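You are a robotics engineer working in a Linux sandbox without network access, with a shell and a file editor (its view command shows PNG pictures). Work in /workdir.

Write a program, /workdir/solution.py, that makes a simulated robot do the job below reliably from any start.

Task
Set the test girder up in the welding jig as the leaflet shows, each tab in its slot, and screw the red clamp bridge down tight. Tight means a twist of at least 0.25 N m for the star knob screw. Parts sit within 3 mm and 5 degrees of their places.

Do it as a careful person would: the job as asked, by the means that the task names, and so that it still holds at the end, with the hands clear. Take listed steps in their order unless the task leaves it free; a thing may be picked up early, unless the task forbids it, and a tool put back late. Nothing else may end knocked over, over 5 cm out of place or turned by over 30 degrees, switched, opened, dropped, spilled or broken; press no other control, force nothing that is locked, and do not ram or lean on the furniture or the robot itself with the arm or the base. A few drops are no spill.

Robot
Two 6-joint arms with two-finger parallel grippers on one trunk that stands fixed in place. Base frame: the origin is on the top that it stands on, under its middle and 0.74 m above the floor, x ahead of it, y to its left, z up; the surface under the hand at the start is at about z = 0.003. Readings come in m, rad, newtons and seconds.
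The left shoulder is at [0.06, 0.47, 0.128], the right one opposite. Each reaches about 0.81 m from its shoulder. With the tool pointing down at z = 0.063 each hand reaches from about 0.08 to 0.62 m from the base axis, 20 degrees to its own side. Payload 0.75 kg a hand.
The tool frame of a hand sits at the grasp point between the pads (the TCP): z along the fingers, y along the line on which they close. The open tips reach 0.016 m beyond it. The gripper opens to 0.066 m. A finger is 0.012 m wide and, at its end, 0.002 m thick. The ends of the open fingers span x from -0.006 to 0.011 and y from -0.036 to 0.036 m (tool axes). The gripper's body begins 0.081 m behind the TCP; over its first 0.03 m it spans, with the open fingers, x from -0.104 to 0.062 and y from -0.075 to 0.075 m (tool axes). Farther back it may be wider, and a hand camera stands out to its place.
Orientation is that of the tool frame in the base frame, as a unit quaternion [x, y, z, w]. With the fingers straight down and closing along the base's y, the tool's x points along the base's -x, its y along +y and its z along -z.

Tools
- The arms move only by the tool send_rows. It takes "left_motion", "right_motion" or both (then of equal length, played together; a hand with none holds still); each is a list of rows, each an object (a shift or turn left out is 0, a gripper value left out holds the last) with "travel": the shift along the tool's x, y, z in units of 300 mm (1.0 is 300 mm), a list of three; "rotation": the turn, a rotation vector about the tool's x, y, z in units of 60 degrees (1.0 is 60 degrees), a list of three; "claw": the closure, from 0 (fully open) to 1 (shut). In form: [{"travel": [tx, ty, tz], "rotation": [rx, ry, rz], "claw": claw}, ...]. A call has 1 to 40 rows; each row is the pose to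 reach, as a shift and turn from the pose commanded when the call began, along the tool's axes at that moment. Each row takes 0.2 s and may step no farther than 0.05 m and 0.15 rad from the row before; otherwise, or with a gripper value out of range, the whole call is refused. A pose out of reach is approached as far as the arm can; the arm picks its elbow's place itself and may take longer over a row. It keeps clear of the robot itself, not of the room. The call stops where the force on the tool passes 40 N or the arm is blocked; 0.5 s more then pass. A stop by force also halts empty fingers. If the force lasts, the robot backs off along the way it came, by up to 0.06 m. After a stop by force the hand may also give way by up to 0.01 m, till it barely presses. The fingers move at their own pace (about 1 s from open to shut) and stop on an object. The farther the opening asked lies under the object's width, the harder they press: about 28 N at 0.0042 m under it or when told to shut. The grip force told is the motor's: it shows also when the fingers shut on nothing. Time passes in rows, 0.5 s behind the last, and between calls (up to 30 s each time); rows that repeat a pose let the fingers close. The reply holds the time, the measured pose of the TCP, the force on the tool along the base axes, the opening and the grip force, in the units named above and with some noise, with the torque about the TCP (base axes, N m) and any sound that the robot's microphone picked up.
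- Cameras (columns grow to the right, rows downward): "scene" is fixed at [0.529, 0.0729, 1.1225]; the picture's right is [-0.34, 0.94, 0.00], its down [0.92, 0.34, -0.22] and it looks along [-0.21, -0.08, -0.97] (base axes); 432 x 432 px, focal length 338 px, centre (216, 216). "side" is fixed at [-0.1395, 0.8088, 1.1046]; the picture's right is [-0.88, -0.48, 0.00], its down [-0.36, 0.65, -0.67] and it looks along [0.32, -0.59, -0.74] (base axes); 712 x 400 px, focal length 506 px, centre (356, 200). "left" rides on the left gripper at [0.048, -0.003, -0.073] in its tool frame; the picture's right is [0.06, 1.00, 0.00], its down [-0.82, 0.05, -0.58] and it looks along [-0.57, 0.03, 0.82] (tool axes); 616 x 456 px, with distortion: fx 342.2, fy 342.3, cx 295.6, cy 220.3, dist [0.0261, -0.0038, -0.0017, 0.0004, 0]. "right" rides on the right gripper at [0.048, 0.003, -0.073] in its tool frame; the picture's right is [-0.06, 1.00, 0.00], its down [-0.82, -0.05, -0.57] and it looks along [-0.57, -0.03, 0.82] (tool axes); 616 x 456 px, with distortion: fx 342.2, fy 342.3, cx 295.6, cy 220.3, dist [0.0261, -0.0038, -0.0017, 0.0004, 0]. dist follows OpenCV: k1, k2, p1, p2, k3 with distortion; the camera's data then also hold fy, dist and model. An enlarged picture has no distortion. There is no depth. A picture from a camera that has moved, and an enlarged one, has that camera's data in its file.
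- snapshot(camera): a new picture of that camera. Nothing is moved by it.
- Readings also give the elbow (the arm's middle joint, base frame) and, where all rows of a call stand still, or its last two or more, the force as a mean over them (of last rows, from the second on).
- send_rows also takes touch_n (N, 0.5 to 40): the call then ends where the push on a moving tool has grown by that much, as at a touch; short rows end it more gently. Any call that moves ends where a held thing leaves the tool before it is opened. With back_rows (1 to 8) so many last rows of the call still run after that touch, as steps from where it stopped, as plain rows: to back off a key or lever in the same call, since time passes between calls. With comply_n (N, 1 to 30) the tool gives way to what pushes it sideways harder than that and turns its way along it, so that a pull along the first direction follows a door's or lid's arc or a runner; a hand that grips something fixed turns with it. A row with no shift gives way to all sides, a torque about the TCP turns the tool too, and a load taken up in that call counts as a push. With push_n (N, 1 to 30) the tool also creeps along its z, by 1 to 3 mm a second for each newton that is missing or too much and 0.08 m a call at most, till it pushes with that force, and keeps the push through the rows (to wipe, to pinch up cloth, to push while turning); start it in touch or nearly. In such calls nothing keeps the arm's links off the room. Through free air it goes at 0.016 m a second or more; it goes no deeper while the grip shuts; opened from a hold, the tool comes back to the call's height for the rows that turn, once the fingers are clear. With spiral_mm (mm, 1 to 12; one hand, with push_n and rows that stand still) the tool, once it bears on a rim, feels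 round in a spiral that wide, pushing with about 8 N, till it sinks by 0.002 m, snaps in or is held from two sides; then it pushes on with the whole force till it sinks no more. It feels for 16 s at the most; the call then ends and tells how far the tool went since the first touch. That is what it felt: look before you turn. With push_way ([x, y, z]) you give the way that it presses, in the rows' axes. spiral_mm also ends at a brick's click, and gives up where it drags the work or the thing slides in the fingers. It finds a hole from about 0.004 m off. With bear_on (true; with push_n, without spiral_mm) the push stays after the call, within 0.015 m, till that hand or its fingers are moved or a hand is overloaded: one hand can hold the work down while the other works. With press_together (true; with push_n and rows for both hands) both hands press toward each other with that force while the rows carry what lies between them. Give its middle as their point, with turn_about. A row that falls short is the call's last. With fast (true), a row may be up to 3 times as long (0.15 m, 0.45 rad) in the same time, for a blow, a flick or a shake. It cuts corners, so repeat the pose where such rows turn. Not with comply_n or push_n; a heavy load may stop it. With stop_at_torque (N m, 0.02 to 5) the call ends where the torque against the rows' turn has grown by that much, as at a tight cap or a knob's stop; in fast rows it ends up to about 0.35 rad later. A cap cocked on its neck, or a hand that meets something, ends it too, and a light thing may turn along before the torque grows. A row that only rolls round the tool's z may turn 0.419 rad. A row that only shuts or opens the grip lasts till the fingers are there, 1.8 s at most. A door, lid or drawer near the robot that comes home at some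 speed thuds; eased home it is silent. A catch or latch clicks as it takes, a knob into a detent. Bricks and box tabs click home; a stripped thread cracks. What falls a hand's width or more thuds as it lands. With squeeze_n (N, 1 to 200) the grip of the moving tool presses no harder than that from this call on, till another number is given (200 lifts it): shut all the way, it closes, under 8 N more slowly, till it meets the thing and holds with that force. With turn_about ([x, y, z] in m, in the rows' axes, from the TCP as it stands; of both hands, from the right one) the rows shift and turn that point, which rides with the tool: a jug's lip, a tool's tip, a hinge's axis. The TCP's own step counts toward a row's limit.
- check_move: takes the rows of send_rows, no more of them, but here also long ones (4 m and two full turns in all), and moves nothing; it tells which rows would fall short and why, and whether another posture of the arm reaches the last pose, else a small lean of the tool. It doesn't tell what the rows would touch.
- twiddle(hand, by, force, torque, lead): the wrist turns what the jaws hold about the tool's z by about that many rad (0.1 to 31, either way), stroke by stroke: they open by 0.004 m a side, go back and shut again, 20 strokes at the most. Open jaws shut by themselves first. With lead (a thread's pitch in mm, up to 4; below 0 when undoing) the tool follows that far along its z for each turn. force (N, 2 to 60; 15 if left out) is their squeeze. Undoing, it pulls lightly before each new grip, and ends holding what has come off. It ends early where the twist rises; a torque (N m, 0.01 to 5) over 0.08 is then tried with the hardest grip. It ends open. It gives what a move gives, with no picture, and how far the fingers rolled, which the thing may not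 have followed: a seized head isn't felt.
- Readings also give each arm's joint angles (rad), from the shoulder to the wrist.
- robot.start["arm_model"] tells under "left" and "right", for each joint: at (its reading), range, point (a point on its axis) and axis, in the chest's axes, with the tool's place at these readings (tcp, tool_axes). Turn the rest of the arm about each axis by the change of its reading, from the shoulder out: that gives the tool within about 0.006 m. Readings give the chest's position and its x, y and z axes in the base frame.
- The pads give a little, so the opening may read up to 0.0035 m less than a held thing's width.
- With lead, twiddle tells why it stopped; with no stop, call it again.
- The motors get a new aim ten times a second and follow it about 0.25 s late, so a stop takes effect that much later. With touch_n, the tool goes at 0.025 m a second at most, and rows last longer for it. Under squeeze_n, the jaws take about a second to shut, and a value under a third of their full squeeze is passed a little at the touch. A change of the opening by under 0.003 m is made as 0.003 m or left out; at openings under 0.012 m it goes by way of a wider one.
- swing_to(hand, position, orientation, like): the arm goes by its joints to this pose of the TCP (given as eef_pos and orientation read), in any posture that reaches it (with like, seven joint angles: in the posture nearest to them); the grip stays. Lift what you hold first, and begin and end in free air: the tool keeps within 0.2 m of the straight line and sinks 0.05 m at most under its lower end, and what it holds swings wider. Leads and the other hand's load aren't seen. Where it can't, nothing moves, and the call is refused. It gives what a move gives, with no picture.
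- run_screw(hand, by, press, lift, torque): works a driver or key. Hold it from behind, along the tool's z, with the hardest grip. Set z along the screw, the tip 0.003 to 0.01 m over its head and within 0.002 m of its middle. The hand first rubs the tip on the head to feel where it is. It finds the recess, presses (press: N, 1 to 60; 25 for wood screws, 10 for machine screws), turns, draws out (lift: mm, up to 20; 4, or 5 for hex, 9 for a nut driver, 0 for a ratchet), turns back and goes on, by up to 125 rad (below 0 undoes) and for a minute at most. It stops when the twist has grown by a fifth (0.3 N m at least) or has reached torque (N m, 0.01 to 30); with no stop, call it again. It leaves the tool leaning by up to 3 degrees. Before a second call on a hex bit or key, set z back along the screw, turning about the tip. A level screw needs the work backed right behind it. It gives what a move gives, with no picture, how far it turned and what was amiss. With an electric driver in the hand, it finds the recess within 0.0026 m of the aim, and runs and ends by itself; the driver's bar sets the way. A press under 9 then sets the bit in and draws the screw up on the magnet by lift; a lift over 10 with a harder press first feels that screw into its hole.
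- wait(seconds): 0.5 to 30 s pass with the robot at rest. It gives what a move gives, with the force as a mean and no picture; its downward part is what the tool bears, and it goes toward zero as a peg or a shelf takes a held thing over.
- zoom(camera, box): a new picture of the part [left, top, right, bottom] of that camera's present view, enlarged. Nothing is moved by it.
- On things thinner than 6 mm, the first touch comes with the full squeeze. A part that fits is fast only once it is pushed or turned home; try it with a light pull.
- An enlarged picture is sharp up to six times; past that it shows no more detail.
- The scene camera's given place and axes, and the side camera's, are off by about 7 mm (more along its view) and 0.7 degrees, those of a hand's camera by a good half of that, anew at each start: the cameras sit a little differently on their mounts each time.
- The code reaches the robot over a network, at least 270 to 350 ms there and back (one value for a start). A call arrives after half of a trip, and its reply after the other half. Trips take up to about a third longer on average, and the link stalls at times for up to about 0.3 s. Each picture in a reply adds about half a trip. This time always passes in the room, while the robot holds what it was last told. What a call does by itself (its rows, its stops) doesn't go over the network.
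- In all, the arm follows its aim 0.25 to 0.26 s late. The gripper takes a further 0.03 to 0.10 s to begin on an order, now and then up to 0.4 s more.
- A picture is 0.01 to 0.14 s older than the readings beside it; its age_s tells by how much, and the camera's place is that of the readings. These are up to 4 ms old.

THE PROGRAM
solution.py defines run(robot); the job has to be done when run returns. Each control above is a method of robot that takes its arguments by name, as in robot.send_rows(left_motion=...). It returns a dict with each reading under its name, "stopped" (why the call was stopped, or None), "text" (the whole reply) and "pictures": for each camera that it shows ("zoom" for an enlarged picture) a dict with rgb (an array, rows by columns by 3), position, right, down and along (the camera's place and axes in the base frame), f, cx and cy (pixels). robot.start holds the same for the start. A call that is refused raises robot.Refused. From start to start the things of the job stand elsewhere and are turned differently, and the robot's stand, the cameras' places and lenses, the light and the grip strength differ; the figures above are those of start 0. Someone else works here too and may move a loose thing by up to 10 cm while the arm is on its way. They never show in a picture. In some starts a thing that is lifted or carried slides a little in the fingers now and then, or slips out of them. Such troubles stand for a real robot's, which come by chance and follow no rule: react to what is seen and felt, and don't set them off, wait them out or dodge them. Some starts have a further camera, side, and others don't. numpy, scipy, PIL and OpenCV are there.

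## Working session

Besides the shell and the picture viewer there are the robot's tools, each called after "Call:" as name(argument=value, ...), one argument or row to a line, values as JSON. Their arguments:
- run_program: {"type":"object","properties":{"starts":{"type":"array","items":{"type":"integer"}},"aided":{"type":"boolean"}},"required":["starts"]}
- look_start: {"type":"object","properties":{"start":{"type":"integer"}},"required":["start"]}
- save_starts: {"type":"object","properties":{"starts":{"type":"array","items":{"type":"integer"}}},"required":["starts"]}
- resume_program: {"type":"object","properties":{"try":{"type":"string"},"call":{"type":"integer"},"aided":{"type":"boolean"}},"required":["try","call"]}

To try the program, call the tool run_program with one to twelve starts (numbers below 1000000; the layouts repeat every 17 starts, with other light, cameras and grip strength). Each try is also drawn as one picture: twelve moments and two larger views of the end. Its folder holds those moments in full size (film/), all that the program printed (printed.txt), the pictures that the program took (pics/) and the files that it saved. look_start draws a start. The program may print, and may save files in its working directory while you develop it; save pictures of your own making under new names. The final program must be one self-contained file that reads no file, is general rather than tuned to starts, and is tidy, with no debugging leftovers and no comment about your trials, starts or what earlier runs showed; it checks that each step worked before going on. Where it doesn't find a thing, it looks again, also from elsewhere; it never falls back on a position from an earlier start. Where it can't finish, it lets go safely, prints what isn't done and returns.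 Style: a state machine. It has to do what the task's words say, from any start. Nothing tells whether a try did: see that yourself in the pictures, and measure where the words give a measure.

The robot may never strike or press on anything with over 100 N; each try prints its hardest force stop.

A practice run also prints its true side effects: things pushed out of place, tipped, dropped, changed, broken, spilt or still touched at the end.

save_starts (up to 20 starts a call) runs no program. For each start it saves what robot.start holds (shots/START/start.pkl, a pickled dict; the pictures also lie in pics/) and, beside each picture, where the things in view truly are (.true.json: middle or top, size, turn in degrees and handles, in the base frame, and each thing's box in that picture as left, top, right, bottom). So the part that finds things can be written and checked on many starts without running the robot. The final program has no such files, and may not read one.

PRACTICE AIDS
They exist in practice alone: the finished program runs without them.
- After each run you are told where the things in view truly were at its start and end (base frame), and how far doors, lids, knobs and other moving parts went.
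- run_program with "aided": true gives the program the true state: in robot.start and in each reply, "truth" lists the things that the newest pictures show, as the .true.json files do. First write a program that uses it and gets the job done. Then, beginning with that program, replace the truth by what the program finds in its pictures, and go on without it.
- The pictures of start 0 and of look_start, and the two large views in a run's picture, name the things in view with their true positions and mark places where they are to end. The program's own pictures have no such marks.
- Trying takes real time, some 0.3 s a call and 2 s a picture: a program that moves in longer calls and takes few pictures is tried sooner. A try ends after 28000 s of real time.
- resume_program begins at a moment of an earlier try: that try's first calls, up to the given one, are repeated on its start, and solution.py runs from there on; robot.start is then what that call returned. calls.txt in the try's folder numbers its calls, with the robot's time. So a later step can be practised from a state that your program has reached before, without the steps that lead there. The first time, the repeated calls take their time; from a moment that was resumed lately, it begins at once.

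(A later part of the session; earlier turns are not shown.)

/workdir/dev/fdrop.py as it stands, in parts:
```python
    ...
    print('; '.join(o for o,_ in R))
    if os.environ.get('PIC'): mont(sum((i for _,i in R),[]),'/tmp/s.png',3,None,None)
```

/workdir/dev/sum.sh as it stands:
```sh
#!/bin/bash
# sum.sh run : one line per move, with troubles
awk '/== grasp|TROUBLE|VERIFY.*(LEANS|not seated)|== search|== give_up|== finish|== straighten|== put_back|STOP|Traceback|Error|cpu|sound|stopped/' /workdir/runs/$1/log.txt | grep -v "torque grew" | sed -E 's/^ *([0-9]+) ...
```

Call:
run_program(
  starts=[120,121,122,123],
)

```text
start 120: the program ran to its end; ended at 1791 s after 765 calls; force stops 1, the hardest at 40 N; side effects: none; picture: runs/033_start120/film.png
truly, at the start (base frame, m): dark bottom flange middle [0.226, 0.485, 0.023], turned -90.0 degrees; bright top flange middle [0.316, 0.485, 0.023], turned -90.0 degrees; long web plate middle [0.385, 0.485, 0.04], turned -90.0 degrees; narrow stiffener middle [0.452, 0.597, 0.037], turned -90.0 degrees; narrow stiffener middle [0.452, 0.552, 0.037], turned -90.0 degrees; narrow stiffener middle [0.452, 0.507, 0.037], turned -90.0 degrees; narrow stiffener middle [0.452, 0.462, 0.037], turned -90.0 degrees; girder end plate middle [0.452, 0.417, 0.037], turned -90.0 degrees; girder end plate middle [0.452, 0.372, 0.037], turned -90.0 degrees; yellow stop disc middle [0.137, 0.057, 0.017], turned -103.0 degrees; yellow stop disc middle [0.102, -0.268, 0.017], turned 12.0 degrees; yellow stop disc middle [0.202, -0.346, 0.017], turned 136.0 degrees; yellow stop disc middle [0.408, 0.256, 0.017], turned -24.0 degrees; yellow stop disc middle [0.113, -0.178, 0.017], turned 92.0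 degrees; yellow stop disc middle [0.171, -0.272, 0.017], turned 100.0 degrees; brass earth stud middle [0.452, -0.099, 0.058], turned -90.0 degrees
truly, at the end (base frame, m): dark bottom flange middle [0.226, 0.485, 0.023], turned -90.0 degrees; bright top flange middle [0.316, 0.485, 0.023], turned -90.0 degrees; long web plate middle [0.385, 0.485, 0.04], turned -90.0 degrees; narrow stiffener middle [0.452, 0.597, 0.037], turned -90.0 degrees; narrow stiffener middle [0.452, 0.552, 0.037], turned -90.0 degrees; narrow stiffener middle [0.452, 0.507, 0.037], turned -90.0 degrees; narrow stiffener middle [0.452, 0.462, 0.037], turned -90.0 degrees; girder end plate middle [0.452, 0.417, 0.037], turned -90.0 degrees; girder end plate middle [0.452, 0.372, 0.037], turned -90.0 degrees; yellow stop disc middle [0.328, 0.225, 0.027], turned -149.0 degrees; yellow stop disc middle [0.345, -0.047, 0.015], turned 28.0 degrees; yellow stop disc middle [0.328, 0.075, 0.027], turned 13.0 degrees; yellow stop disc middle [0.278, 0.275, 0.027], turned -38.0 degrees; yellow stop disc middle [0.228, 0.225, 0.027], turned 2.0 degrees; yellow stop disc middle [0.228, 0.075, 0.027], turned -65.0 degrees; brass earth stud middle [0.452, -0.099, 0.058], turned -90.0 degrees
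Trouble: the star knob screw is no longer where it was
Trouble: the stop disc does not go into its seat
Trouble: the stop disc does not go into its seat
Trouble: a pose is out of the right arm's reach
Trouble: a pose is out of the right arm's reach
Trouble: a pose is out of the right arm's reach
Trouble: the stop disc does not go into its seat
Trouble: the stop disc does not go into its seat
Trouble: the stop disc does not go into its seat
Trouble: the stop disc does not go into its seat
Trouble: the left arm stopped: stopped in row 4 (left hand): the force on the tool passed its limit at 40 N (the readings are from after the stop); the commanded pose is now the measured one
Not done: 1 x stop disc not set; 1 x brass stud not set; 1 x bottom flange not set; 1 x web not set; 4 x stiffener not set; 2 x end plate not set; 1 x top flange not set; 1 x clamp bridge not set; 2 x star knob screw not set; 2 x star knob screw not tight

start 121: the program ran to its end; ended at 2016 s after 971 calls; force stops 0; side effects: none; picture: runs/033_start121/film.png
truly, at the start (base frame, m): dark bottom flange middle [0.226, 0.385, 0.023], turned -90.0 degrees; bright top flange middle [0.318, 0.384, 0.023], turned -93.0 degrees; long web plate middle [0.385, 0.385, 0.04], turned -90.0 degrees; narrow stiffener middle [0.452, 0.497, 0.037], turned -90.0 degrees; narrow stiffener middle [0.452, 0.452, 0.037], turned -90.0 degrees; narrow stiffener middle [0.452, 0.407, 0.037], turned -90.0 degrees; narrow stiffener middle [0.452, 0.362, 0.037], turned -90.0 degrees; girder end plate middle [0.452, 0.317, 0.037], turned -90.0 degrees; girder end plate middle [0.452, 0.272, 0.037], turned -90.0 degrees; yellow stop disc middle [0.434, 0.054, 0.017], turned 115.0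 degrees; yellow stop disc middle [0.057, -0.154, 0.017], turned -110.0 degrees; yellow stop disc middle [0.538, -0.239, 0.017], turned -77.0 degrees; yellow stop disc middle [0.095, -0.043, 0.017], turned -69.0 degrees; yellow stop disc middle [0.451, -0.038, 0.017], turned -2.0 degrees; yellow stop disc middle [0.316, -0.439, 0.017], turned -130.0 degrees; brass earth stud middle [0.452, -0.199, 0.058], turned -90.0 degrees
truly, at the end (base frame, m): dark bottom flange middle [0.277, 0.049, 0.033], turned -90.0 degrees; bright top flange middle [0.277, 0.049, 0.099], turned -90.0 degrees; long web plate middle [0.277, 0.049, 0.066], turned -90.0 degrees; narrow stiffener middle [0.293, 0.021, 0.063], turned -90.0 degrees; narrow stiffener middle [0.293, 0.077, 0.063], turned -90.0 degrees; narrow stiffener middle [0.262, 0.077, 0.063], turned 90.0 degrees; narrow stiffener middle [0.262, 0.021, 0.063], turned 90.0 degrees; girder end plate middle [0.278, -0.047, 0.063], turned -89.0 degrees; girder end plate middle [0.277, 0.145, 0.063], turned -89.0 degrees; yellow stop disc middle [0.328, 0.125, 0.027], turned 101.0 degrees; yellow stop disc middle [0.278, 0.175, 0.027], turned 130.0 degrees; yellow stop disc middle [0.328, -0.025, 0.027], turned -107.0 degrees; yellow stop disc middle [0.228, 0.125, 0.027], turned -114.0 degrees; yellow stop disc middle [0.228, -0.025, 0.027], turned 58.0 degrees; yellow stop disc middle [0.278, -0.075, 0.027], turned -84.0 degrees; brass earth stud middle [0.328, -0.075, 0.042], turned -60.0 degrees
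The girder is set up and clamped.

start 122: the program ran to its end; ended at 2179 s after 1085 calls; force stops 0; side effects: none; picture: runs/033_start122/film.png
truly, at the start (base frame, m): dark bottom flange middle [0.226, 0.385, 0.023], turned -90.0 degrees; bright top flange middle [0.316, 0.385, 0.023], turned -90.0 degrees; long web plate middle [0.385, 0.385, 0.04], turned -90.0 degrees; narrow stiffener middle [0.452, 0.497, 0.037], turned -90.0 degrees; narrow stiffener middle [0.452, 0.452, 0.037], turned -90.0 degrees; narrow stiffener middle [0.452, 0.407, 0.037], turned -90.0 degrees; narrow stiffener middle [0.452, 0.362, 0.037], turned -90.0 degrees; girder end plate middle [0.452, 0.317, 0.037], turned -90.0 degrees; girder end plate middle [0.452, 0.272, 0.037], turned -90.0 degrees; yellow stop disc middle [0.035, -0.136, 0.017], turned -95.0 degrees; yellow stop disc middle [0.44, -0.055, 0.017], turned -67.0 degrees; yellow stop disc middle [0.352, -0.138, 0.017], turned -109.0 degrees; yellow stop disc middle [0.417, 0.135, 0.017], turned 50.0 degrees; yellow stop disc middle [0.17, -0.075, 0.017], turned 42.0 degrees; yellow stop disc middle [0.471, -0.437, 0.017], turned 117.0 degrees; brass earth stud middle [0.452, -0.199, 0.058], turned -90.0 degrees
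truly, at the end (base frame, m): dark bottom flange middle [0.278, 0.049, 0.033], turned -90.0 degrees; bright top flange middle [0.278, 0.05, 0.099], turned -90.0 degrees; long web plate middle [0.278, 0.05, 0.066], turned -90.0 degrees; narrow stiffener middle [0.294, 0.077, 0.063], turned -90.0 degrees; narrow stiffener middle [0.294, 0.021, 0.063], turned -90.0 degrees; narrow stiffener middle [0.263, 0.021, 0.063], turned 90.0 degrees; narrow stiffener middle [0.263, 0.077, 0.063], turned 90.0 degrees; girder end plate middle [0.278, -0.047, 0.063], turned -90.0 degrees; girder end plate middle [0.278, 0.145, 0.063], turned -90.0 degrees; yellow stop disc middle [0.278, 0.175, 0.027], turned 177.0 degrees; yellow stop disc middle [0.228, -0.025, 0.027], turned 9.0 degrees; yellow stop disc middle [0.328, -0.025, 0.027], turned -114.0 degrees; yellow stop disc middle [0.328, 0.125, 0.027], turned 35.0 degrees; yellow stop disc middle [0.228, 0.125, 0.027], turned -44.0 degrees; yellow stop disc middle [0.278, -0.075, 0.027], turned 164.0 degrees; brass earth stud middle [0.328, -0.075, 0.042], turned -76.0 degrees
Trouble: the right arm stopped: stopped in row 5 (right hand): the held thing left the tool; the commanded pose is now the measured one
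Trouble: the stiffener has left the fingers
Trouble: the left arm stopped: stopped in row 1 (left hand): the held thing left the tool; the commanded pose is now the measured one
The girder is set up and clamped.

start 123: the program ran to its end; ended at 2387 s after 1113 calls; force stops 0; side effects: none; picture: runs/033_start123/film.png
truly, at the start (base frame, m): dark bottom flange middle [0.176, 0.185, 0.023], turned -90.0 degrees; bright top flange middle [0.266, 0.185, 0.023], turned -90.0 degrees; long web plate middle [0.335, 0.185, 0.04], turned -90.0 degrees; narrow stiffener middle [0.402, 0.297, 0.037], turned -90.0 degrees; narrow stiffener middle [0.402, 0.252, 0.037], turned -90.0 degrees; narrow stiffener middle [0.402, 0.207, 0.037], turned -90.0 degrees; narrow stiffener middle [0.402, 0.162, 0.037], turned -90.0 degrees; girder end plate middle [0.402, 0.117, 0.037], turned -90.0 degrees; girder end plate middle [0.402, 0.072, 0.037], turned -90.0 degrees; yellow stop disc middle [0.357, -0.074, 0.017], turned -39.0 degrees; yellow stop disc middle [0.5, -0.501, 0.017], turned 94.0 degrees; yellow stop disc middle [0.375, -0.333, 0.017], turned -15.0 degrees; yellow stop disc middle [0.276, -0.328, 0.021], turned 1.0 degrees; yellow stop disc middle [0.576, -0.476, 0.017], turned 173.0 degrees; yellow stop disc middle [0.277, -0.678, 0.017], turned 4.0 degrees; brass earth stud middle [0.402, -0.399, 0.058], turned -90.0 degrees
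truly, at the end (base frame, m): dark bottom flange middle [0.229, -0.149, 0.033], turned -90.0 degrees; bright top flange middle [0.229, -0.15, 0.099], turned 90.0 degrees; long web plate middle [0.229, -0.15, 0.066], turned 90.0 degrees; narrow stiffener middle [0.245, -0.177, 0.063], turned 90.0 degrees; narrow stiffener middle [0.214, -0.121, 0.063], turned 90.0 degrees; narrow stiffener middle [0.213, -0.177, 0.063], turned 89.0 degrees; narrow stiffener middle [0.245, -0.121, 0.063], turned -90.0 degrees; girder end plate middle [0.229, -0.053, 0.063], turned -90.0 degrees; girder end plate middle [0.229, -0.246, 0.063], turned -90.0 degrees; yellow stop disc middle [0.178, -0.225, 0.027], turned -40.0 degrees; yellow stop disc middle [0.278, -0.225, 0.027], turned 139.0 degrees; yellow stop disc middle [0.228, -0.275, 0.027], turned -45.0 degrees; yellow stop disc middle [0.178, -0.075, 0.027], turned 55.0 degrees; yellow stop disc middle [0.278, -0.075, 0.027], turned -128.0 degrees; yellow stop disc middle [0.228, -0.025, 0.027], turned 18.0 degrees; brass earth stud middle [0.278, -0.275, 0.042], turned -59.0 degrees
The girder is set up and clamped.
```

View /workdir/runs/033_start120/film.png

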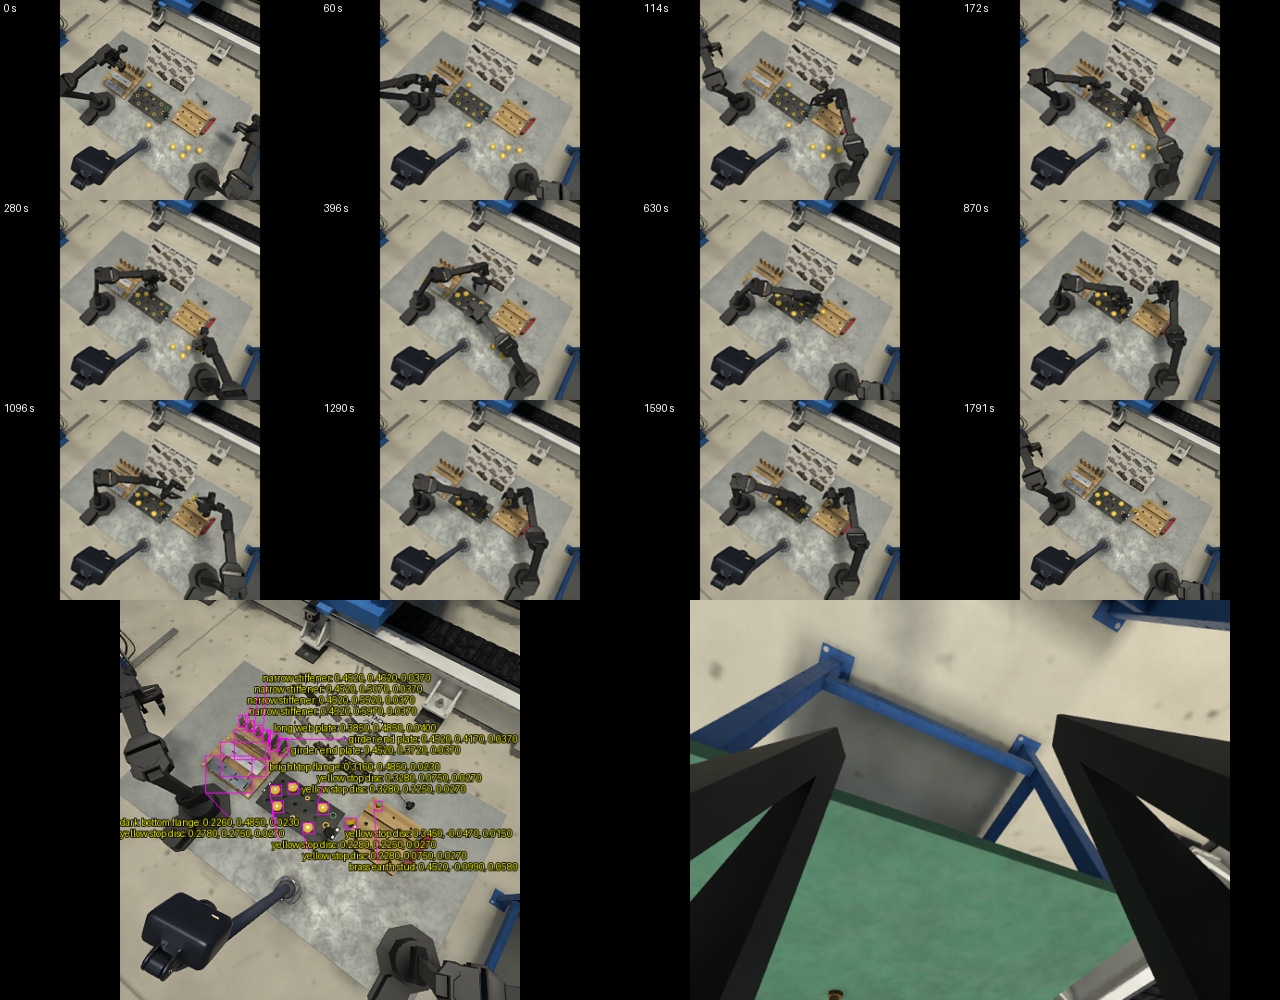

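```bash
cd /workdir; cp solution.py built_033.py; ls runs/033_start120 runs/033_start120/film; ls runs/033_start120/pics | wc -l; ls runs/033_start120/pics | head -30 | tr '\n' ' '; head -c 1500 runs/033_start120/calls.txt; echo; W=150 dev/sum.sh 030_start35 | head -20
```

```text
runs/033_start120:
calls.txt
film
film.png
pics
printed.txt
solution.py

runs/033_start120/film:
00_0s.png
01_60s.png
02_114s.png
03_172s.png
04_280s.png
05_396s.png
06_630s.png
07_870s.png
08_1096s.png
09_1290s.png
10_1590s.png
11_1791s.png
492
000_left.json 000_left.png 000_right.json 000_right.png 000_scene.json 000_scene.png 000_side.json 000_side.png 006_scene.json 006_scene.png 007_zoom.json 007_zoom.png 008_zoom.json 008_zoom.png 009_zoom.json 009_zoom.png 010_zoom.json 010_zoom.png 011_zoom.json 011_zoom.png 012_zoom.json 012_zoom.png 013_zoom.json 013_zoom.png 014_zoom.json 014_zoom.png 017_left.json 017_left.png 019_left.json 019_left.png 1 0.9 s swing_to
2 1.9 s swing_to
3 5.2 s send_rows
4 8.3 s send_rows
5 8.6 s snapshot
6 9.0 s zoom
7 9.5 s zoom
8 10.0 s zoom
9 10.5 s zoom
10 10.9 s zoom
11 11.4 s zoom
12 11.9 s zoom
13 12.3 s zoom
14 36.2 s send_rows
15 36.5 s snapshot
16 38.5 s send_rows
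17 38.9 s snapshot
18 40.5 s send_rows
19 40.8 s snapshot
20 45.9 s send_rows
21 46.2 s snapshot
22 52.4 s send_rows
23 52.9 s snapshot
24 56.7 s send_rows
25 57.1 s snapshot
26 60.2 s send_rows
27 60.6 s snapshot
28 67.3 s send_rows
29 67.6 s snapshot
30 73.4 s send_rows
31 73.8 s snapshot
32 81.0 s send_rows
33 82.8 s send_rows
34 83.1 s snapshot
35 84.7 s send_rows
36 85.0 s snapshot
37 86.7 s send_rows
38 87.0 s snapshot
39 93.6 s send_rows
40 93.9 s snapshot
41 101.3 s send_rows
42 101.6 s snapshot
43 104.2 s send_rows
44 104.5 s snapshot
45 107.6 s send_rows
46 107.9 s snapshot
47 114.0 s send_rows
48 114.3 s snapshot
49 117.2 s send_rows
50 117.6 s snapshot
51 124.3 s send_rows
52 130.2 s send_rows
53 130.4 s snapshot
54 137.4 s send_rows
55 137.7 s snapshot
56 140.6 s send_rows
57 141.7 s send_rows
58 142.0 s snapshot
59 145.1 s send_rows
60 147.1 s send_rows
61 149.2 s send_rows
62 151.0 s send_rows
63 152.2 s send_rows
64 154.2 s send_rows
65 156.1 s send_rows
66 156.4 s snapshot
67 160.2 s send_rows
68 162.6 s send_rows
69 162.9 s snapshot
70 163.4 s zoom
71 167.6 s send_rows
72 171.8 s send_rows
73 172.1 s snapshot
74 172.6 s zoom
75 175.2 s send_rows
76 177.2 s send_rows
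77 179.3 s send_rows
78 181.3 s send_
13 cpu 21 s
55 L disc [420 259 27] -> jig [0 125 0] lean 0/0 c0.1
87 L disc [148 62 27] -> jig [50 75 0] lean 20/20 c0.7
122 R disc [210 -341 27] -> jig [50 -75 0] lean 9/10 c2.8
171 R disc [180 -266 27] -> jig [-50 -75 0] lean 0/0 c3.5
205 L disc [123 -173 27] -> jig [-50 75 0] lean 49/50 c5.7
239 R screw [274 -6 106] -> block [0 -76 103] lean 24/0 c0.4
292 VERIFY screw not seated [-0.4 -1.9 -3.1] [0.3 0.1 0 ]°
295 R disc [110 -262 27] -> jig [0 -125 0] lean 20/20 c0.7
328 R brass stud [462 -96 81] -> jig [50 -125 0] lean 19/20 c0.4
365 L bottom flange [240 490 22] -> jig [0 0 0] lean 30/29 c1.2
401 L web [399 489 40] -> jig [0 0 6] lean 0/0 c0.3
439 L stiffener [466 466 40] -> jig [16 28 6] lean 0/0 c0.2
473 L stiffener [466 511 39] -> jig [16 -28 6] lean 0/0 c0.2
509 L stiffener [466 556 39] -> jig [-16 28 6] lean 0/0 c0.3
518 call send_rows {} stopped in row 8 (L hand): the held thing left the tool; the commanded pose is now the measured one stopped in row 8 (left hand)
519 !! TROUBLE the L arm stopped: stopped in row 8 (left hand): the held thing left the tool; the commanded pose is now the measured one
540 cpu 32 s
542 L stiffener [466 601 39] -> jig [-16 28 6] lean 9/10 c0.3
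583 cpu 9 s
```

```bash
cd /workdir; ls runs/033_start120/pics | grep png | sed 's/.png//' | tr '\n' ' '; cat > dev/mont.py <<'E'
import sys,glob,cv2,numpy as np
run,cols,size=sys.argv[1],int(sys.argv[2]),int(sys.argv[3]); ims=[]
for c in sys.argv[4:]:
    f=sorted(glob.glob(f'/workdir/runs/{run}/pics/{int(c):03d}_*.png'))[0]; im=cv2.imread(f)
    s=size/max(im.shape[:2]); im=cv2.resize(im,None,fx=s,fy=s,interpolation=cv2.INTER_AREA)
    out=np.zeros((int(size*0.78) if 0 else size,size,3),np.uint8); out[:im.shape[0],:im.shape[1]]=im[:out.shape[0]]
    cv2.putText(out,f.split('/')[-1][:-4],(3,14),0,0.5,(0,255,255),1); ims.append(out)
while len(ims)%cols: ims.append(ims[0]*0)
cv2.imwrite('/tmp/s.png',np.vstack([np.hstack(ims[i:i+cols]) for i in range(0,len(ims),cols)]))
E
```

```text
000_left 000_right 000_scene 000_side 006_scene 007_zoom 008_zoom 009_zoom 010_zoom 011_zoom 012_zoom 013_zoom 014_zoom 017_left 019_left 021_left 024_left 027_left 029_left 032_left 035_left 038_left 042_right 044_right 047_right 050_right 053_right 055_right 058_right 061_right 063_right 067_right 070_left 073_left 083_left 087_left 088_zoom 092_left 093_zoom 100_left 101_zoom 105_left 106_zoom 111_left 114_left 123_left 127_left 128_zoom 131_left 132_zoom 138_left 139_zoom 144_left 145_zoom 147_right 151_right 160_right 166_right 167_zoom 170_right 171_zoom 175_right 176_zoom 182_right 184_zoom 188_right 189_zoom 192_right 196_right 204_right 208_right 209_zoom 213_right 215_zoom 219_right 220_zoom 223_right 224_zoom 231_right 232_zoom 236_right 237_zoom 241_right 244_right 251_right 256_right 257_zoom 262_right 263_zoom 268_right 269_zoom 273_right 274_zoom 277_right 281_right 285_right 288_right 296_right 299_right 300_zoom 304_right 305_zoom 308_right 309_zoom 314_right 315_zoom 319_right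 320_zoom 323_left 327_left 336_left 340_left 341_zoom 346_left 347_zoom 351_left 352_zoom 357_left 358_zoom 361_left 362_zoom 366_left 367_zoom 381_zoom 383_zoom 385_zoom 387_left 390_left 398_left 400_left 401_zoom 405_left 406_zoom 411_left 412_zoom 416_left 417_zoom 420_left 421_zoom 425_left 426_zoom 431_left 432_zoom 436_left 437_zoom 441_left 442_zoom 448_left 449_zoom 453_left 454_zoom 467_zoom 469_zoom 471_zoom 475_right 478_right 501_right 504_right 507_right 515_right 517_right 521_left 531_left 535_left 536_zoom 540_left 541_zoom 546_left 547_zoom 551_left 552_zoom 554_left 555_zoom 557_left 558_zoom 574_left 578_left 582_left 591_left 594_left 595_zoom 599_left 600_zoom 605_left 606_zoom 610_left 611_zoom 614_left 615_zoom 619_left 620_zoom 636_left 639_left 642_left 645_left 653_left 656_left 657_zoom 661_left 662_zoom 667_left 668_zoom 672_left 673_zoom 676_left 677_zoom 681_left 682_zoom 692_left 695_left 698_left 706_left 709_left 710_zoom 714_left 715_zoom 719_left 720_zoom 724_left 725_zoom 729_left 730_zoom 734_left 735_zoom 751_left 754_left 756_left 759_left 767_left 769_left 770_zoom 774_left 775_zoom 780_left 781_zoom 785_left 786_zoom 790_left 791_zoom 795_left 796_zoom 800_left 801_zoom 818_zoom 821_zoom 823_zoom 
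```

```bash
cd /workdir; python dev/mont.py 033_start120 4 330 277 281 285 288 296 299 300 305 309 315 320 323 327 336 341 347
```

```text
(no output)
```

View /tmp/s.png

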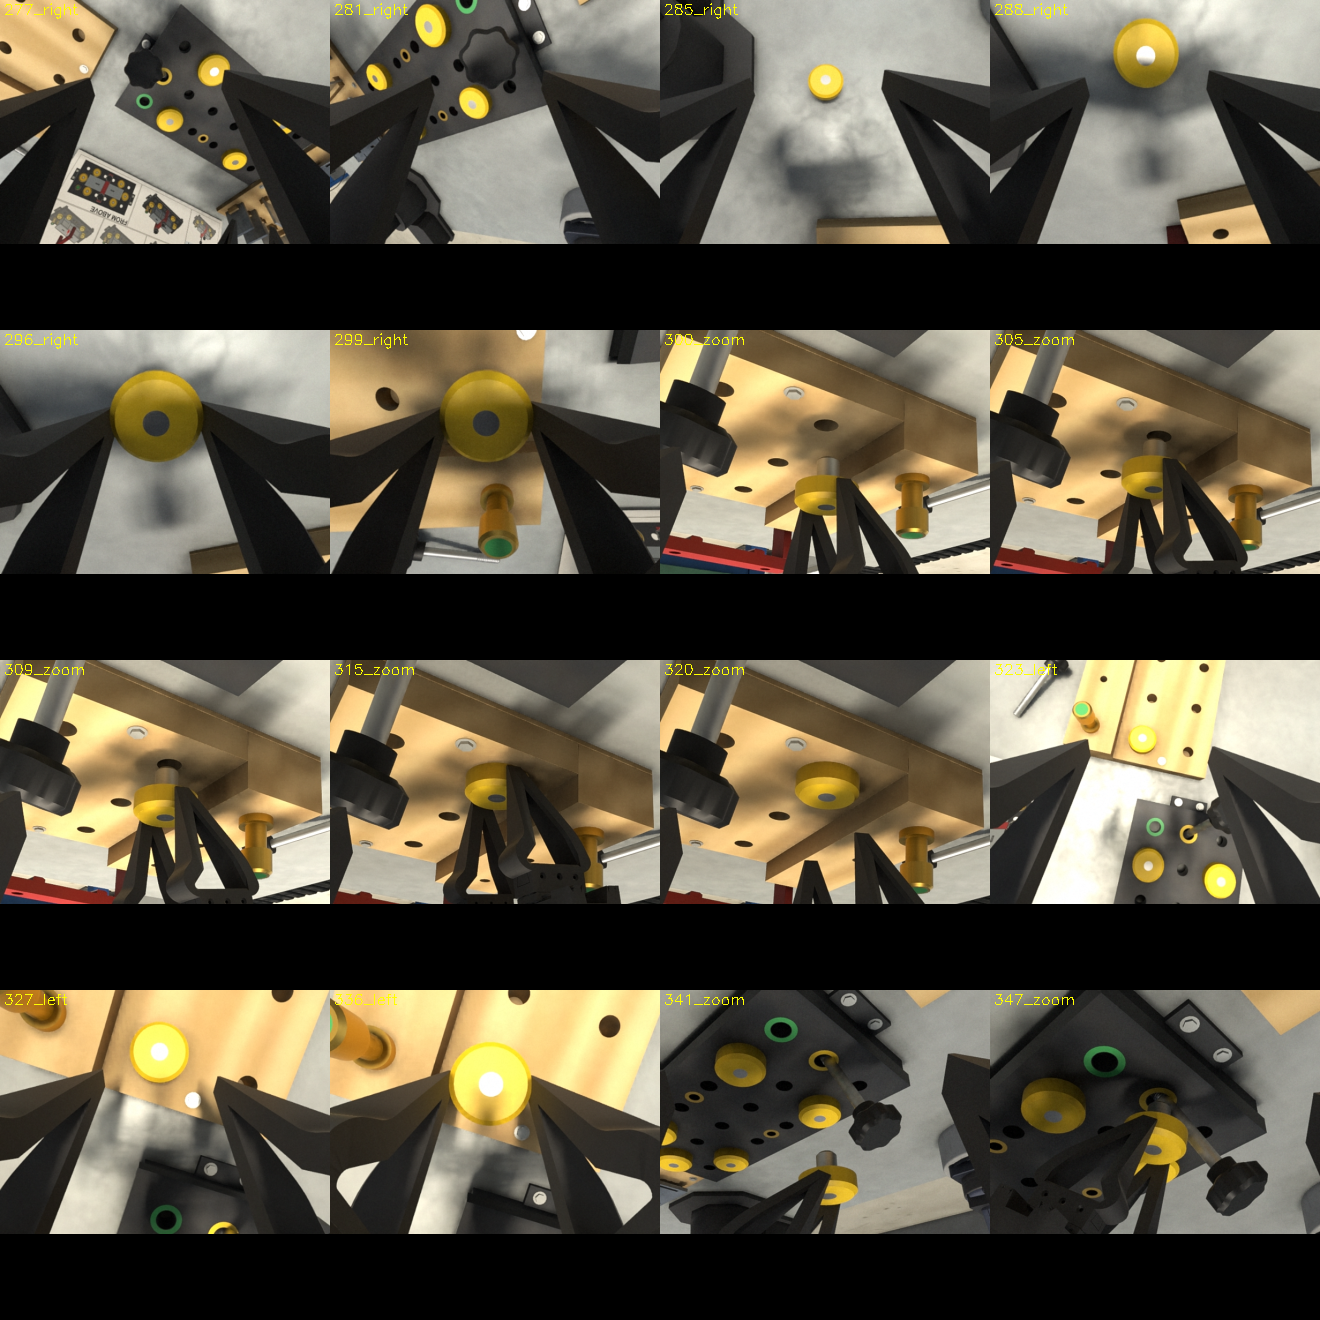

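```bash
cd /workdir; sed -n '/the parts/,$p' src/c_models.py; sed -n '/^class Seat/,/^class World/p' src/f_world.py
```

```text
# ---------------------------------------------------------------- the parts

class Grip:
    """A way to hold a part: the tool's pose in the part's frame, the width between the pads and a cost."""

    def __init__(self, tool, width, cost):
        self.tool, self.width, self.cost = tool, width, cost


class Kind:
    """A sort of part.

    `twins` map it onto itself, `rests` are the ways it can lie on a level top (a tilt, and the turn after which
    it looks the same), `propped` are tilts at which it may lean on something, `lookalikes` map it nearly onto itself
    and `spot` is a point in its main colour. A round part with lobes is handled as if it had none, but it is looked
    for at `spins` that lie `spin` apart.
    """

    def __init__(self, name, shape, spot, twins, rests, propped, lobes=0, lookalikes=()):
        self.name, self.shape, self.spot = name, shape, np.array(spot) * MM
        self.twins, self.lookalikes, self.round, self.grips = twins, lookalikes, len(twins) > 8, []
        self.spin = 2 * math.pi / lobes / 3 if lobes else 0
        self.spins = [yawed((0, 0, 0), spin) for spin in sorted({0, -self.spin, self.spin}, key=abs)]
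        self.rests = [self.resting(tilt, period) for tilt, period in rests]
        self.propped = [self.resting(tilt, 360) for tilt in propped]

    def resting(self, tilt, period):
        place = -tilt @ self.spot
        place[2] = -(self.shape.hull @ tilt[2]).min()
        return pose(place, tilt), period * DEG

    def twin_near(self, own, other):
        """Of the poses in which the part is as it is in its own, the nearest to the other one."""
        if self.round:
            return pose(own[:3, 3], turn_between(other[:3, 2], own[:3, 2]) @ other[:3, :3])
        return max((own @ twin for twin in self.twins), key=lambda t: np.vdot(t[:3, :3], other[:3, :3]))

    def hold(self, tips, closing, reaching, width, leans=(0,), cost=0.0, sunk=0.0):
        """Add grips with the fingertips down to the point `tips`, or `sunk` past it, leaning by so many degrees."""
        for sign in (1,) if self.round else (1, -1):
            for lean in sorted({side * lean for lean in leans for side in (1, -1)}):
                turn = axes_from(np.multiply(closing, sign), reaching) @ rot(Y * lean * DEG)
                place = np.array(tips, float) - turn @ (4, 0, 15.8 - sunk)
                if not sunk:
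                    place -= unit(reaching) * 5 * abs(math.sin(lean * DEG))
                self.grips.append(Grip(at(*place, turn), width * MM, cost + min(4, (lean / 50) ** 2)))
        return self


ROUND = [yawed((0, 0, 0), k * 15 * DEG) for k in range(24)]
TWOFOLD = [np.eye(4), yawed((0, 0, 0), math.pi)]
UPRIGHT = np.eye(3)
LEANS = (0, 10, 20, 30, 40, 50, 60)


def reversible(height):
    """The twins of a plate that is the same upside down."""
    return TWOFOLD + [twin @ at(z=height, turn=rot(Y * math.pi)) for twin in TWOFOLD]


def tipped(axis, degrees):
    return rot(axis * degrees * DEG)


def leaning(*degrees, first=UPRIGHT):
    return [tipped(X, lean) @ first for lean in degrees]


def disc_kind():
    s = Shape(YELLOW, 2)
    s.lathe([(20.6, 0), (21.4, 0.8), (21.4, 10.7), (18.4, 14)])
    s.lathe([(6, -20), (7.5, -18.5), (7.5, 0)], paint=PLAIN)
    s.mark((0, 0, 14), 5.85, YELLOW, False)
    rests = [(UPRIGHT, 0), (tipped(Y, 54), 360), (tipped(Y, 90), 360), (tipped(Y, 180), 0)]
    kind = Kind("stop disc", s.done(), (0, 0, 7), ROUND, rests, leaning(27, 135))
    kind.hold((0, 0, 2.2), Y, -Z, 42.8, LEANS)
    kind.hold((0, 0, -10), Y, -Z, 15, (125, 150, 180), 0, sunk=5)
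    return kind.hold((0, 0, 6), Y, -Z, 42.8, (75, 90, 110, 130, 150, 180), 1, sunk=4)


def stud_kind():
    s = Shape(YELLOW, 2)
    s.lathe([(6, -20), (7.5, -18.5), (7.5, 0)])
    s.lathe([(13, 0), (13, 6)])
    s.lathe([(7.9, 6), (7.9, 26)])
    s.lathe([(11.9, 26), (11.9, 42), (9.9, 44)])
    s.mark((0, 0, 44), 7.85, GREEN)
    rests = [(UPRIGHT, 0), (tipped(Y, 92), 360), (tipped(Y, 180), 0)]
    kind = Kind("brass stud", s.done(), (0, 0, 34), ROUND, rests, leaning(30, 60, 125))
    kind.hold((0, 0, -10), Y, -Z, 15, (95, 125, 150, 180), 0, sunk=5)
    return kind.hold((0, 0, 34), Y, -Z, 23.8, LEANS + (75, 90, 110, 130, 150, 180), sunk=5)


def flange_kind(name, slots):
    s = Shape()
    s.box((-28, 28), (-103, 103), (0, 6))
    for x, y, width, length in slots:
        s.slot(x, y, 6, width, length)
        s.slot(x, y, 0, width, length, -Z)
    kind = Kind(name, s.done(), (0, 0, 3), reversible(6), [(UPRIGHT, 180)],
                leaning(12) + leaning(22, 45, first=tipped(Z, 90)))
    for y in (0, 15, 30, 45):
        kind.hold((0, y, 0.7), X, -Z, 56, LEANS[:5], (y / 25) ** 2)
    return kind


def plate_shape(width, height, thick, tabs, tab, both_ends=False):
    """An upright plate across y, with the origin in the middle of the edge that it stands on."""
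    s = Shape(PLAIN, 2)
    s.box((-width / 2, width / 2), (-thick / 2, thick / 2), (0, height))
    for x, (root, way) in itertools.product(tabs, [(0, -1)] + [(height, 1)] * both_ends):
        s.block([(x + i * (tab / 2 - chamfer), j * (thick / 2 - chamfer), root + way * out)
                 for out, chamfer in ((0, 0), (4.2, 0), (5.5, 1.3)) for i in (-1, 1) for j in (-1, 1)], weight=0.8)
    return s.fuse().done()


def web_kind():
    shape = plate_shape(185, 60, 5, (-45, 45), 20, True)
    kind = Kind("web", shape, (0, 0, 30), reversible(60), [(UPRIGHT, 180), (tipped(X, 90), 180)],
                leaning(25, 50, 72) + leaning(12, first=tipped(Y, 90) @ tipped(Z, 90)))
    for x in (0, 14, 22, 30):
        kind.hold((x, 0, 42), Y, -Z, 5, LEANS[:5], x / 8)
    for x in (0, 10, 25):
        kind.hold((x, 2, 30), Z, Y, 60, (0, 20, 40), 2 + x / 2)
    return kind


def small_plate_kind(name, width, height, thick, tab):
    shape = plate_shape(width, height, thick, (0,), tab)
    kind = Kind(name, shape, (0, 0, height / 2), TWOFOLD, [(UPRIGHT, 180), (tipped(X, 90), 360)],
                leaning(25, 50, 72) + leaning(0, 25, 50, 72, first=tipped(Y, 90)),
                lookalikes=[at(z=height / 2, turn=tipped(Y, turn)) @ at(z=-height / 2) for turn in (90, 180, 270)])
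    for x in (0, -4, 4) if width < 40 else (0,):
        kind.hold((x, 0, height - 16), Y, -Z, thick, LEANS[:5], 0.3 * (width > 40) + 0.1 * bool(x))
    kind.hold((0, 0, height - 16), X, -Z, width, LEANS[:6], 0.5 * (width < 40))
    kind.hold((0, 0, 14), Y, Z, thick, (0, 40), 2)
    for z in (18, height - 22):
        kind.hold((14 - width / 2, 0, z), Y, X, thick, (0, 40), 2)
        kind.hold((0, thick / 2 - 0.5, z), X, Y, width, (0, 30, 45), 2)
    return kind


def bridge_kind():
    s = Shape(RED)
    s.box((-74, 74), (-12, 12), (72, 85))
    for side in (-1, 1):
        s.box(sorted((side * 64, side * 74)), (-12, 12), (0, 72))
        s.box(sorted((side * 28.7, side * 41)), (-12, 12), (67, 72), weight=0.5)
        s.mark((side * 50, 0, 85), 5.5, RED, False)
        s.mark((side * 50, 0, 72), 5.5, RED, False, -Z)
    rests = [(UPRIGHT, 180), (tipped(X, 90), 360), (tipped(X, 180), 180)]
    kind = Kind("clamp bridge", s.fuse().done(), (0, 0, 78.5), TWOFOLD, rests,
                leaning(25, 65, 115) + leaning(20, first=tipped(Z, 90)))
    kind.hold((0, 0, 74.5), Y, -Z, 24, LEANS)
    for x in (0, 20):
        kind.hold((x, 0, 78.5), Y, -Z, 24, (75, 155, 180), 2 + x / 10, sunk=4)
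        kind.hold((x, 0, 78.5), Z, Y, 13, (0, 20, 40), 2 + x / 10, sunk=8)
    kind.hold((20, 0, 74.5), Y, -Z, 24, LEANS, 2)
    return kind.hold((69, 0, 50), X, -Z, 10, (50, 60, 75, 90, 110, 135), 8, sunk=8)


def screw_kind():
    s = Shape(BLACK, 2)
    s.lathe([(3.95, -95.5), (4.85, -94.6), (4.85, 0)], paint=PLAIN, weight=0.8)
    s.lathe([(10, 0), (10, 11.3)])
    rim = ((17.2, -math.pi / 7), (19.6, -0.117), (20.05, 0), (19.6, 0.117), (17.2, math.pi / 7))
    levels = ((0.87, 11.3), (1, 13.3), (1, 24), (0.89, 26.7))
    for lobe in np.arange(7) * 2 * math.pi / 7:
        s.block([(0, 0, 11.3), (0, 0, 26.7)] + [rot(Z * (lobe + aside)) @ (-radius * scale, 0, z)
                                                for radius, aside in rim for scale, z in levels])
    rests = [(tipped(Y, 82.8), 360), (tipped(Y, 180), 360 / 7)]
    kind = Kind("star knob screw", s.fuse().done(), (0, 0, 19), ROUND, rests, leaning(15, 45, 66, 105), 7)
    kind.hold((0, 0, 20), Y, -Z, 38, (0, 10, 20, 30, 40, 50, 60, 70, 82), sunk=7)
    for grip in kind.grips:
        tip_hidden = angle(apply(grip.tool, HAND_CAMERA) + Z * 95 * MM, Z) < 11 * DEG
        grip.cost += 3 * tip_hidden
    for z in (-45, -70):
        kind.hold((0, 0, z), Y, -Z, 9.5, (82, 90, 110), -z / 12, sunk=4)
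    return kind.hold((0, 0, -20), Y, -Z, 9.5, (70, 82, 95, 110, 130), 2, sunk=4)


WEB_SLOTS = [(0, side * 45, 5.5, 20.7) for side in (-1, 1)]
END_SLOTS = [(0, side * 96, 30.8, 6.6) for side in (-1, 1)]
STIFFENER_SLOTS = [(x, y, 12.6, 5.5) for x in (15.5, -15.5) for y in (-28, 28)]

DISC, STUD, WEB, BRIDGE, SCREW = disc_kind(), stud_kind(), web_kind(), bridge_kind(), screw_kind()
BOTTOM_FLANGE = flange_kind("bottom flange", WEB_SLOTS + END_SLOTS + STIFFENER_SLOTS)
TOP_FLANGE = flange_kind("top flange", WEB_SLOTS)
STIFFENER = small_plate_kind("stiffener", 24, 59, 5, 12)
END_PLATE = small_plate_kind("end plate", 56, 60, 6, 30)

KNOB = Grip(at(z=28, turn=axes_from(Y, -Z)), 38 * MM, 0)
ALONG = tipped(Z, 90)
RACK_PLACES = ([(BOTTOM_FLANGE, at(0, 0, 20)), (TOP_FLANGE, at(89.5, 0, 20)), (WEB, at(159, 0, 10, ALONG))]
               + [(END_PLATE if y < -50 else STIFFENER, at(226, y, 10)) for y in RACK_ROW])
class Seat:
    """A place for a part on a body, or on the table, with the gates on the way in.

    A part that stands higher than `proud` over it has not gone in.
    """

    def __init__(self, kind, on, local, gates=(), cost=0.0, proud=2.3):
        self.kind, self.on, self.local, self.gates, self.cost, self.proud = kind, on, local, gates, cost, proud * MM

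    @property
    def pose(self):
        return self.local if self.on is None else self.on.pose @ self.local


OVER_HOLE, OVER_SLOT = Gate((0, 0, 25), 0.8), Gate((0, 0, 10), 0.6, BOTTOM_FLANGE)


def leaflet_steps(jig):
    """The seats of each step of the leaflet."""
    return [[Seat(DISC, jig, at(*hole), [OVER_HOLE]) for hole in DISC_HOLES],
            [Seat(STUD, jig, at(*STUD_HOLE), [OVER_HOLE])],
            [Seat(BOTTOM_FLANGE, jig, at(), [Gate((0, 0, 20), 1.2)])],
            [Seat(WEB, jig, at(z=6, turn=ALONG), [OVER_SLOT])],
            [Seat(STIFFENER, jig, at(x, y, 6), [Gate((x, 0, 14), 4), Gate((x / 4, 0, 11), 1.5, BOTTOM_FLANGE),
                                                Gate((x / 40, 0, 10), 0.6, BOTTOM_FLANGE)])
             for x, y, *_ in STIFFENER_SLOTS],
            [Seat(END_PLATE, jig, at(x, y, 6), [Gate((0, y / 18, 24), 2.5), OVER_SLOT]) for x, y, *_ in END_SLOTS],
            [Seat(TOP_FLANGE, jig, at(z=66), [Gate((0, 0, 10), 0.6, WEB)])],
            [Seat(BRIDGE, jig, at(), [Gate((0, 0, 11), 0.7, TOP_FLANGE)])],
            [Seat(SCREW, jig, at(x, y, 94), [Gate((0, 0, 93), 0.8, BRIDGE), Gate((0, 0, 6), 0.6)], proud=0.9)
             for x, y in INSERTS]]


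def slid_to(level, at):
    """A level pose, shifted and turned in its plane to come nearest to another one."""
    return nudged(level, gap(level, at) * (1, 1, 0, 0, 0, 1))


def along_ray(eye, point, size):
    ray = np.r_[unit(point - eye) * size * MM, 0, 0, 0]
    return np.outer(ray, ray)


def levelled(at, eye, middle, height):
    """A fixture's pose slid along the line of sight through its middle to the height, and set level."""
    point = apply(at, middle)
    point = eye + (point - eye) * (height + middle[2] - eye[2]) / (point[2] - eye[2])
    return yawed(point, math.atan2(at[1, 0], at[0, 0])) @ pose(-middle)


class World:
```

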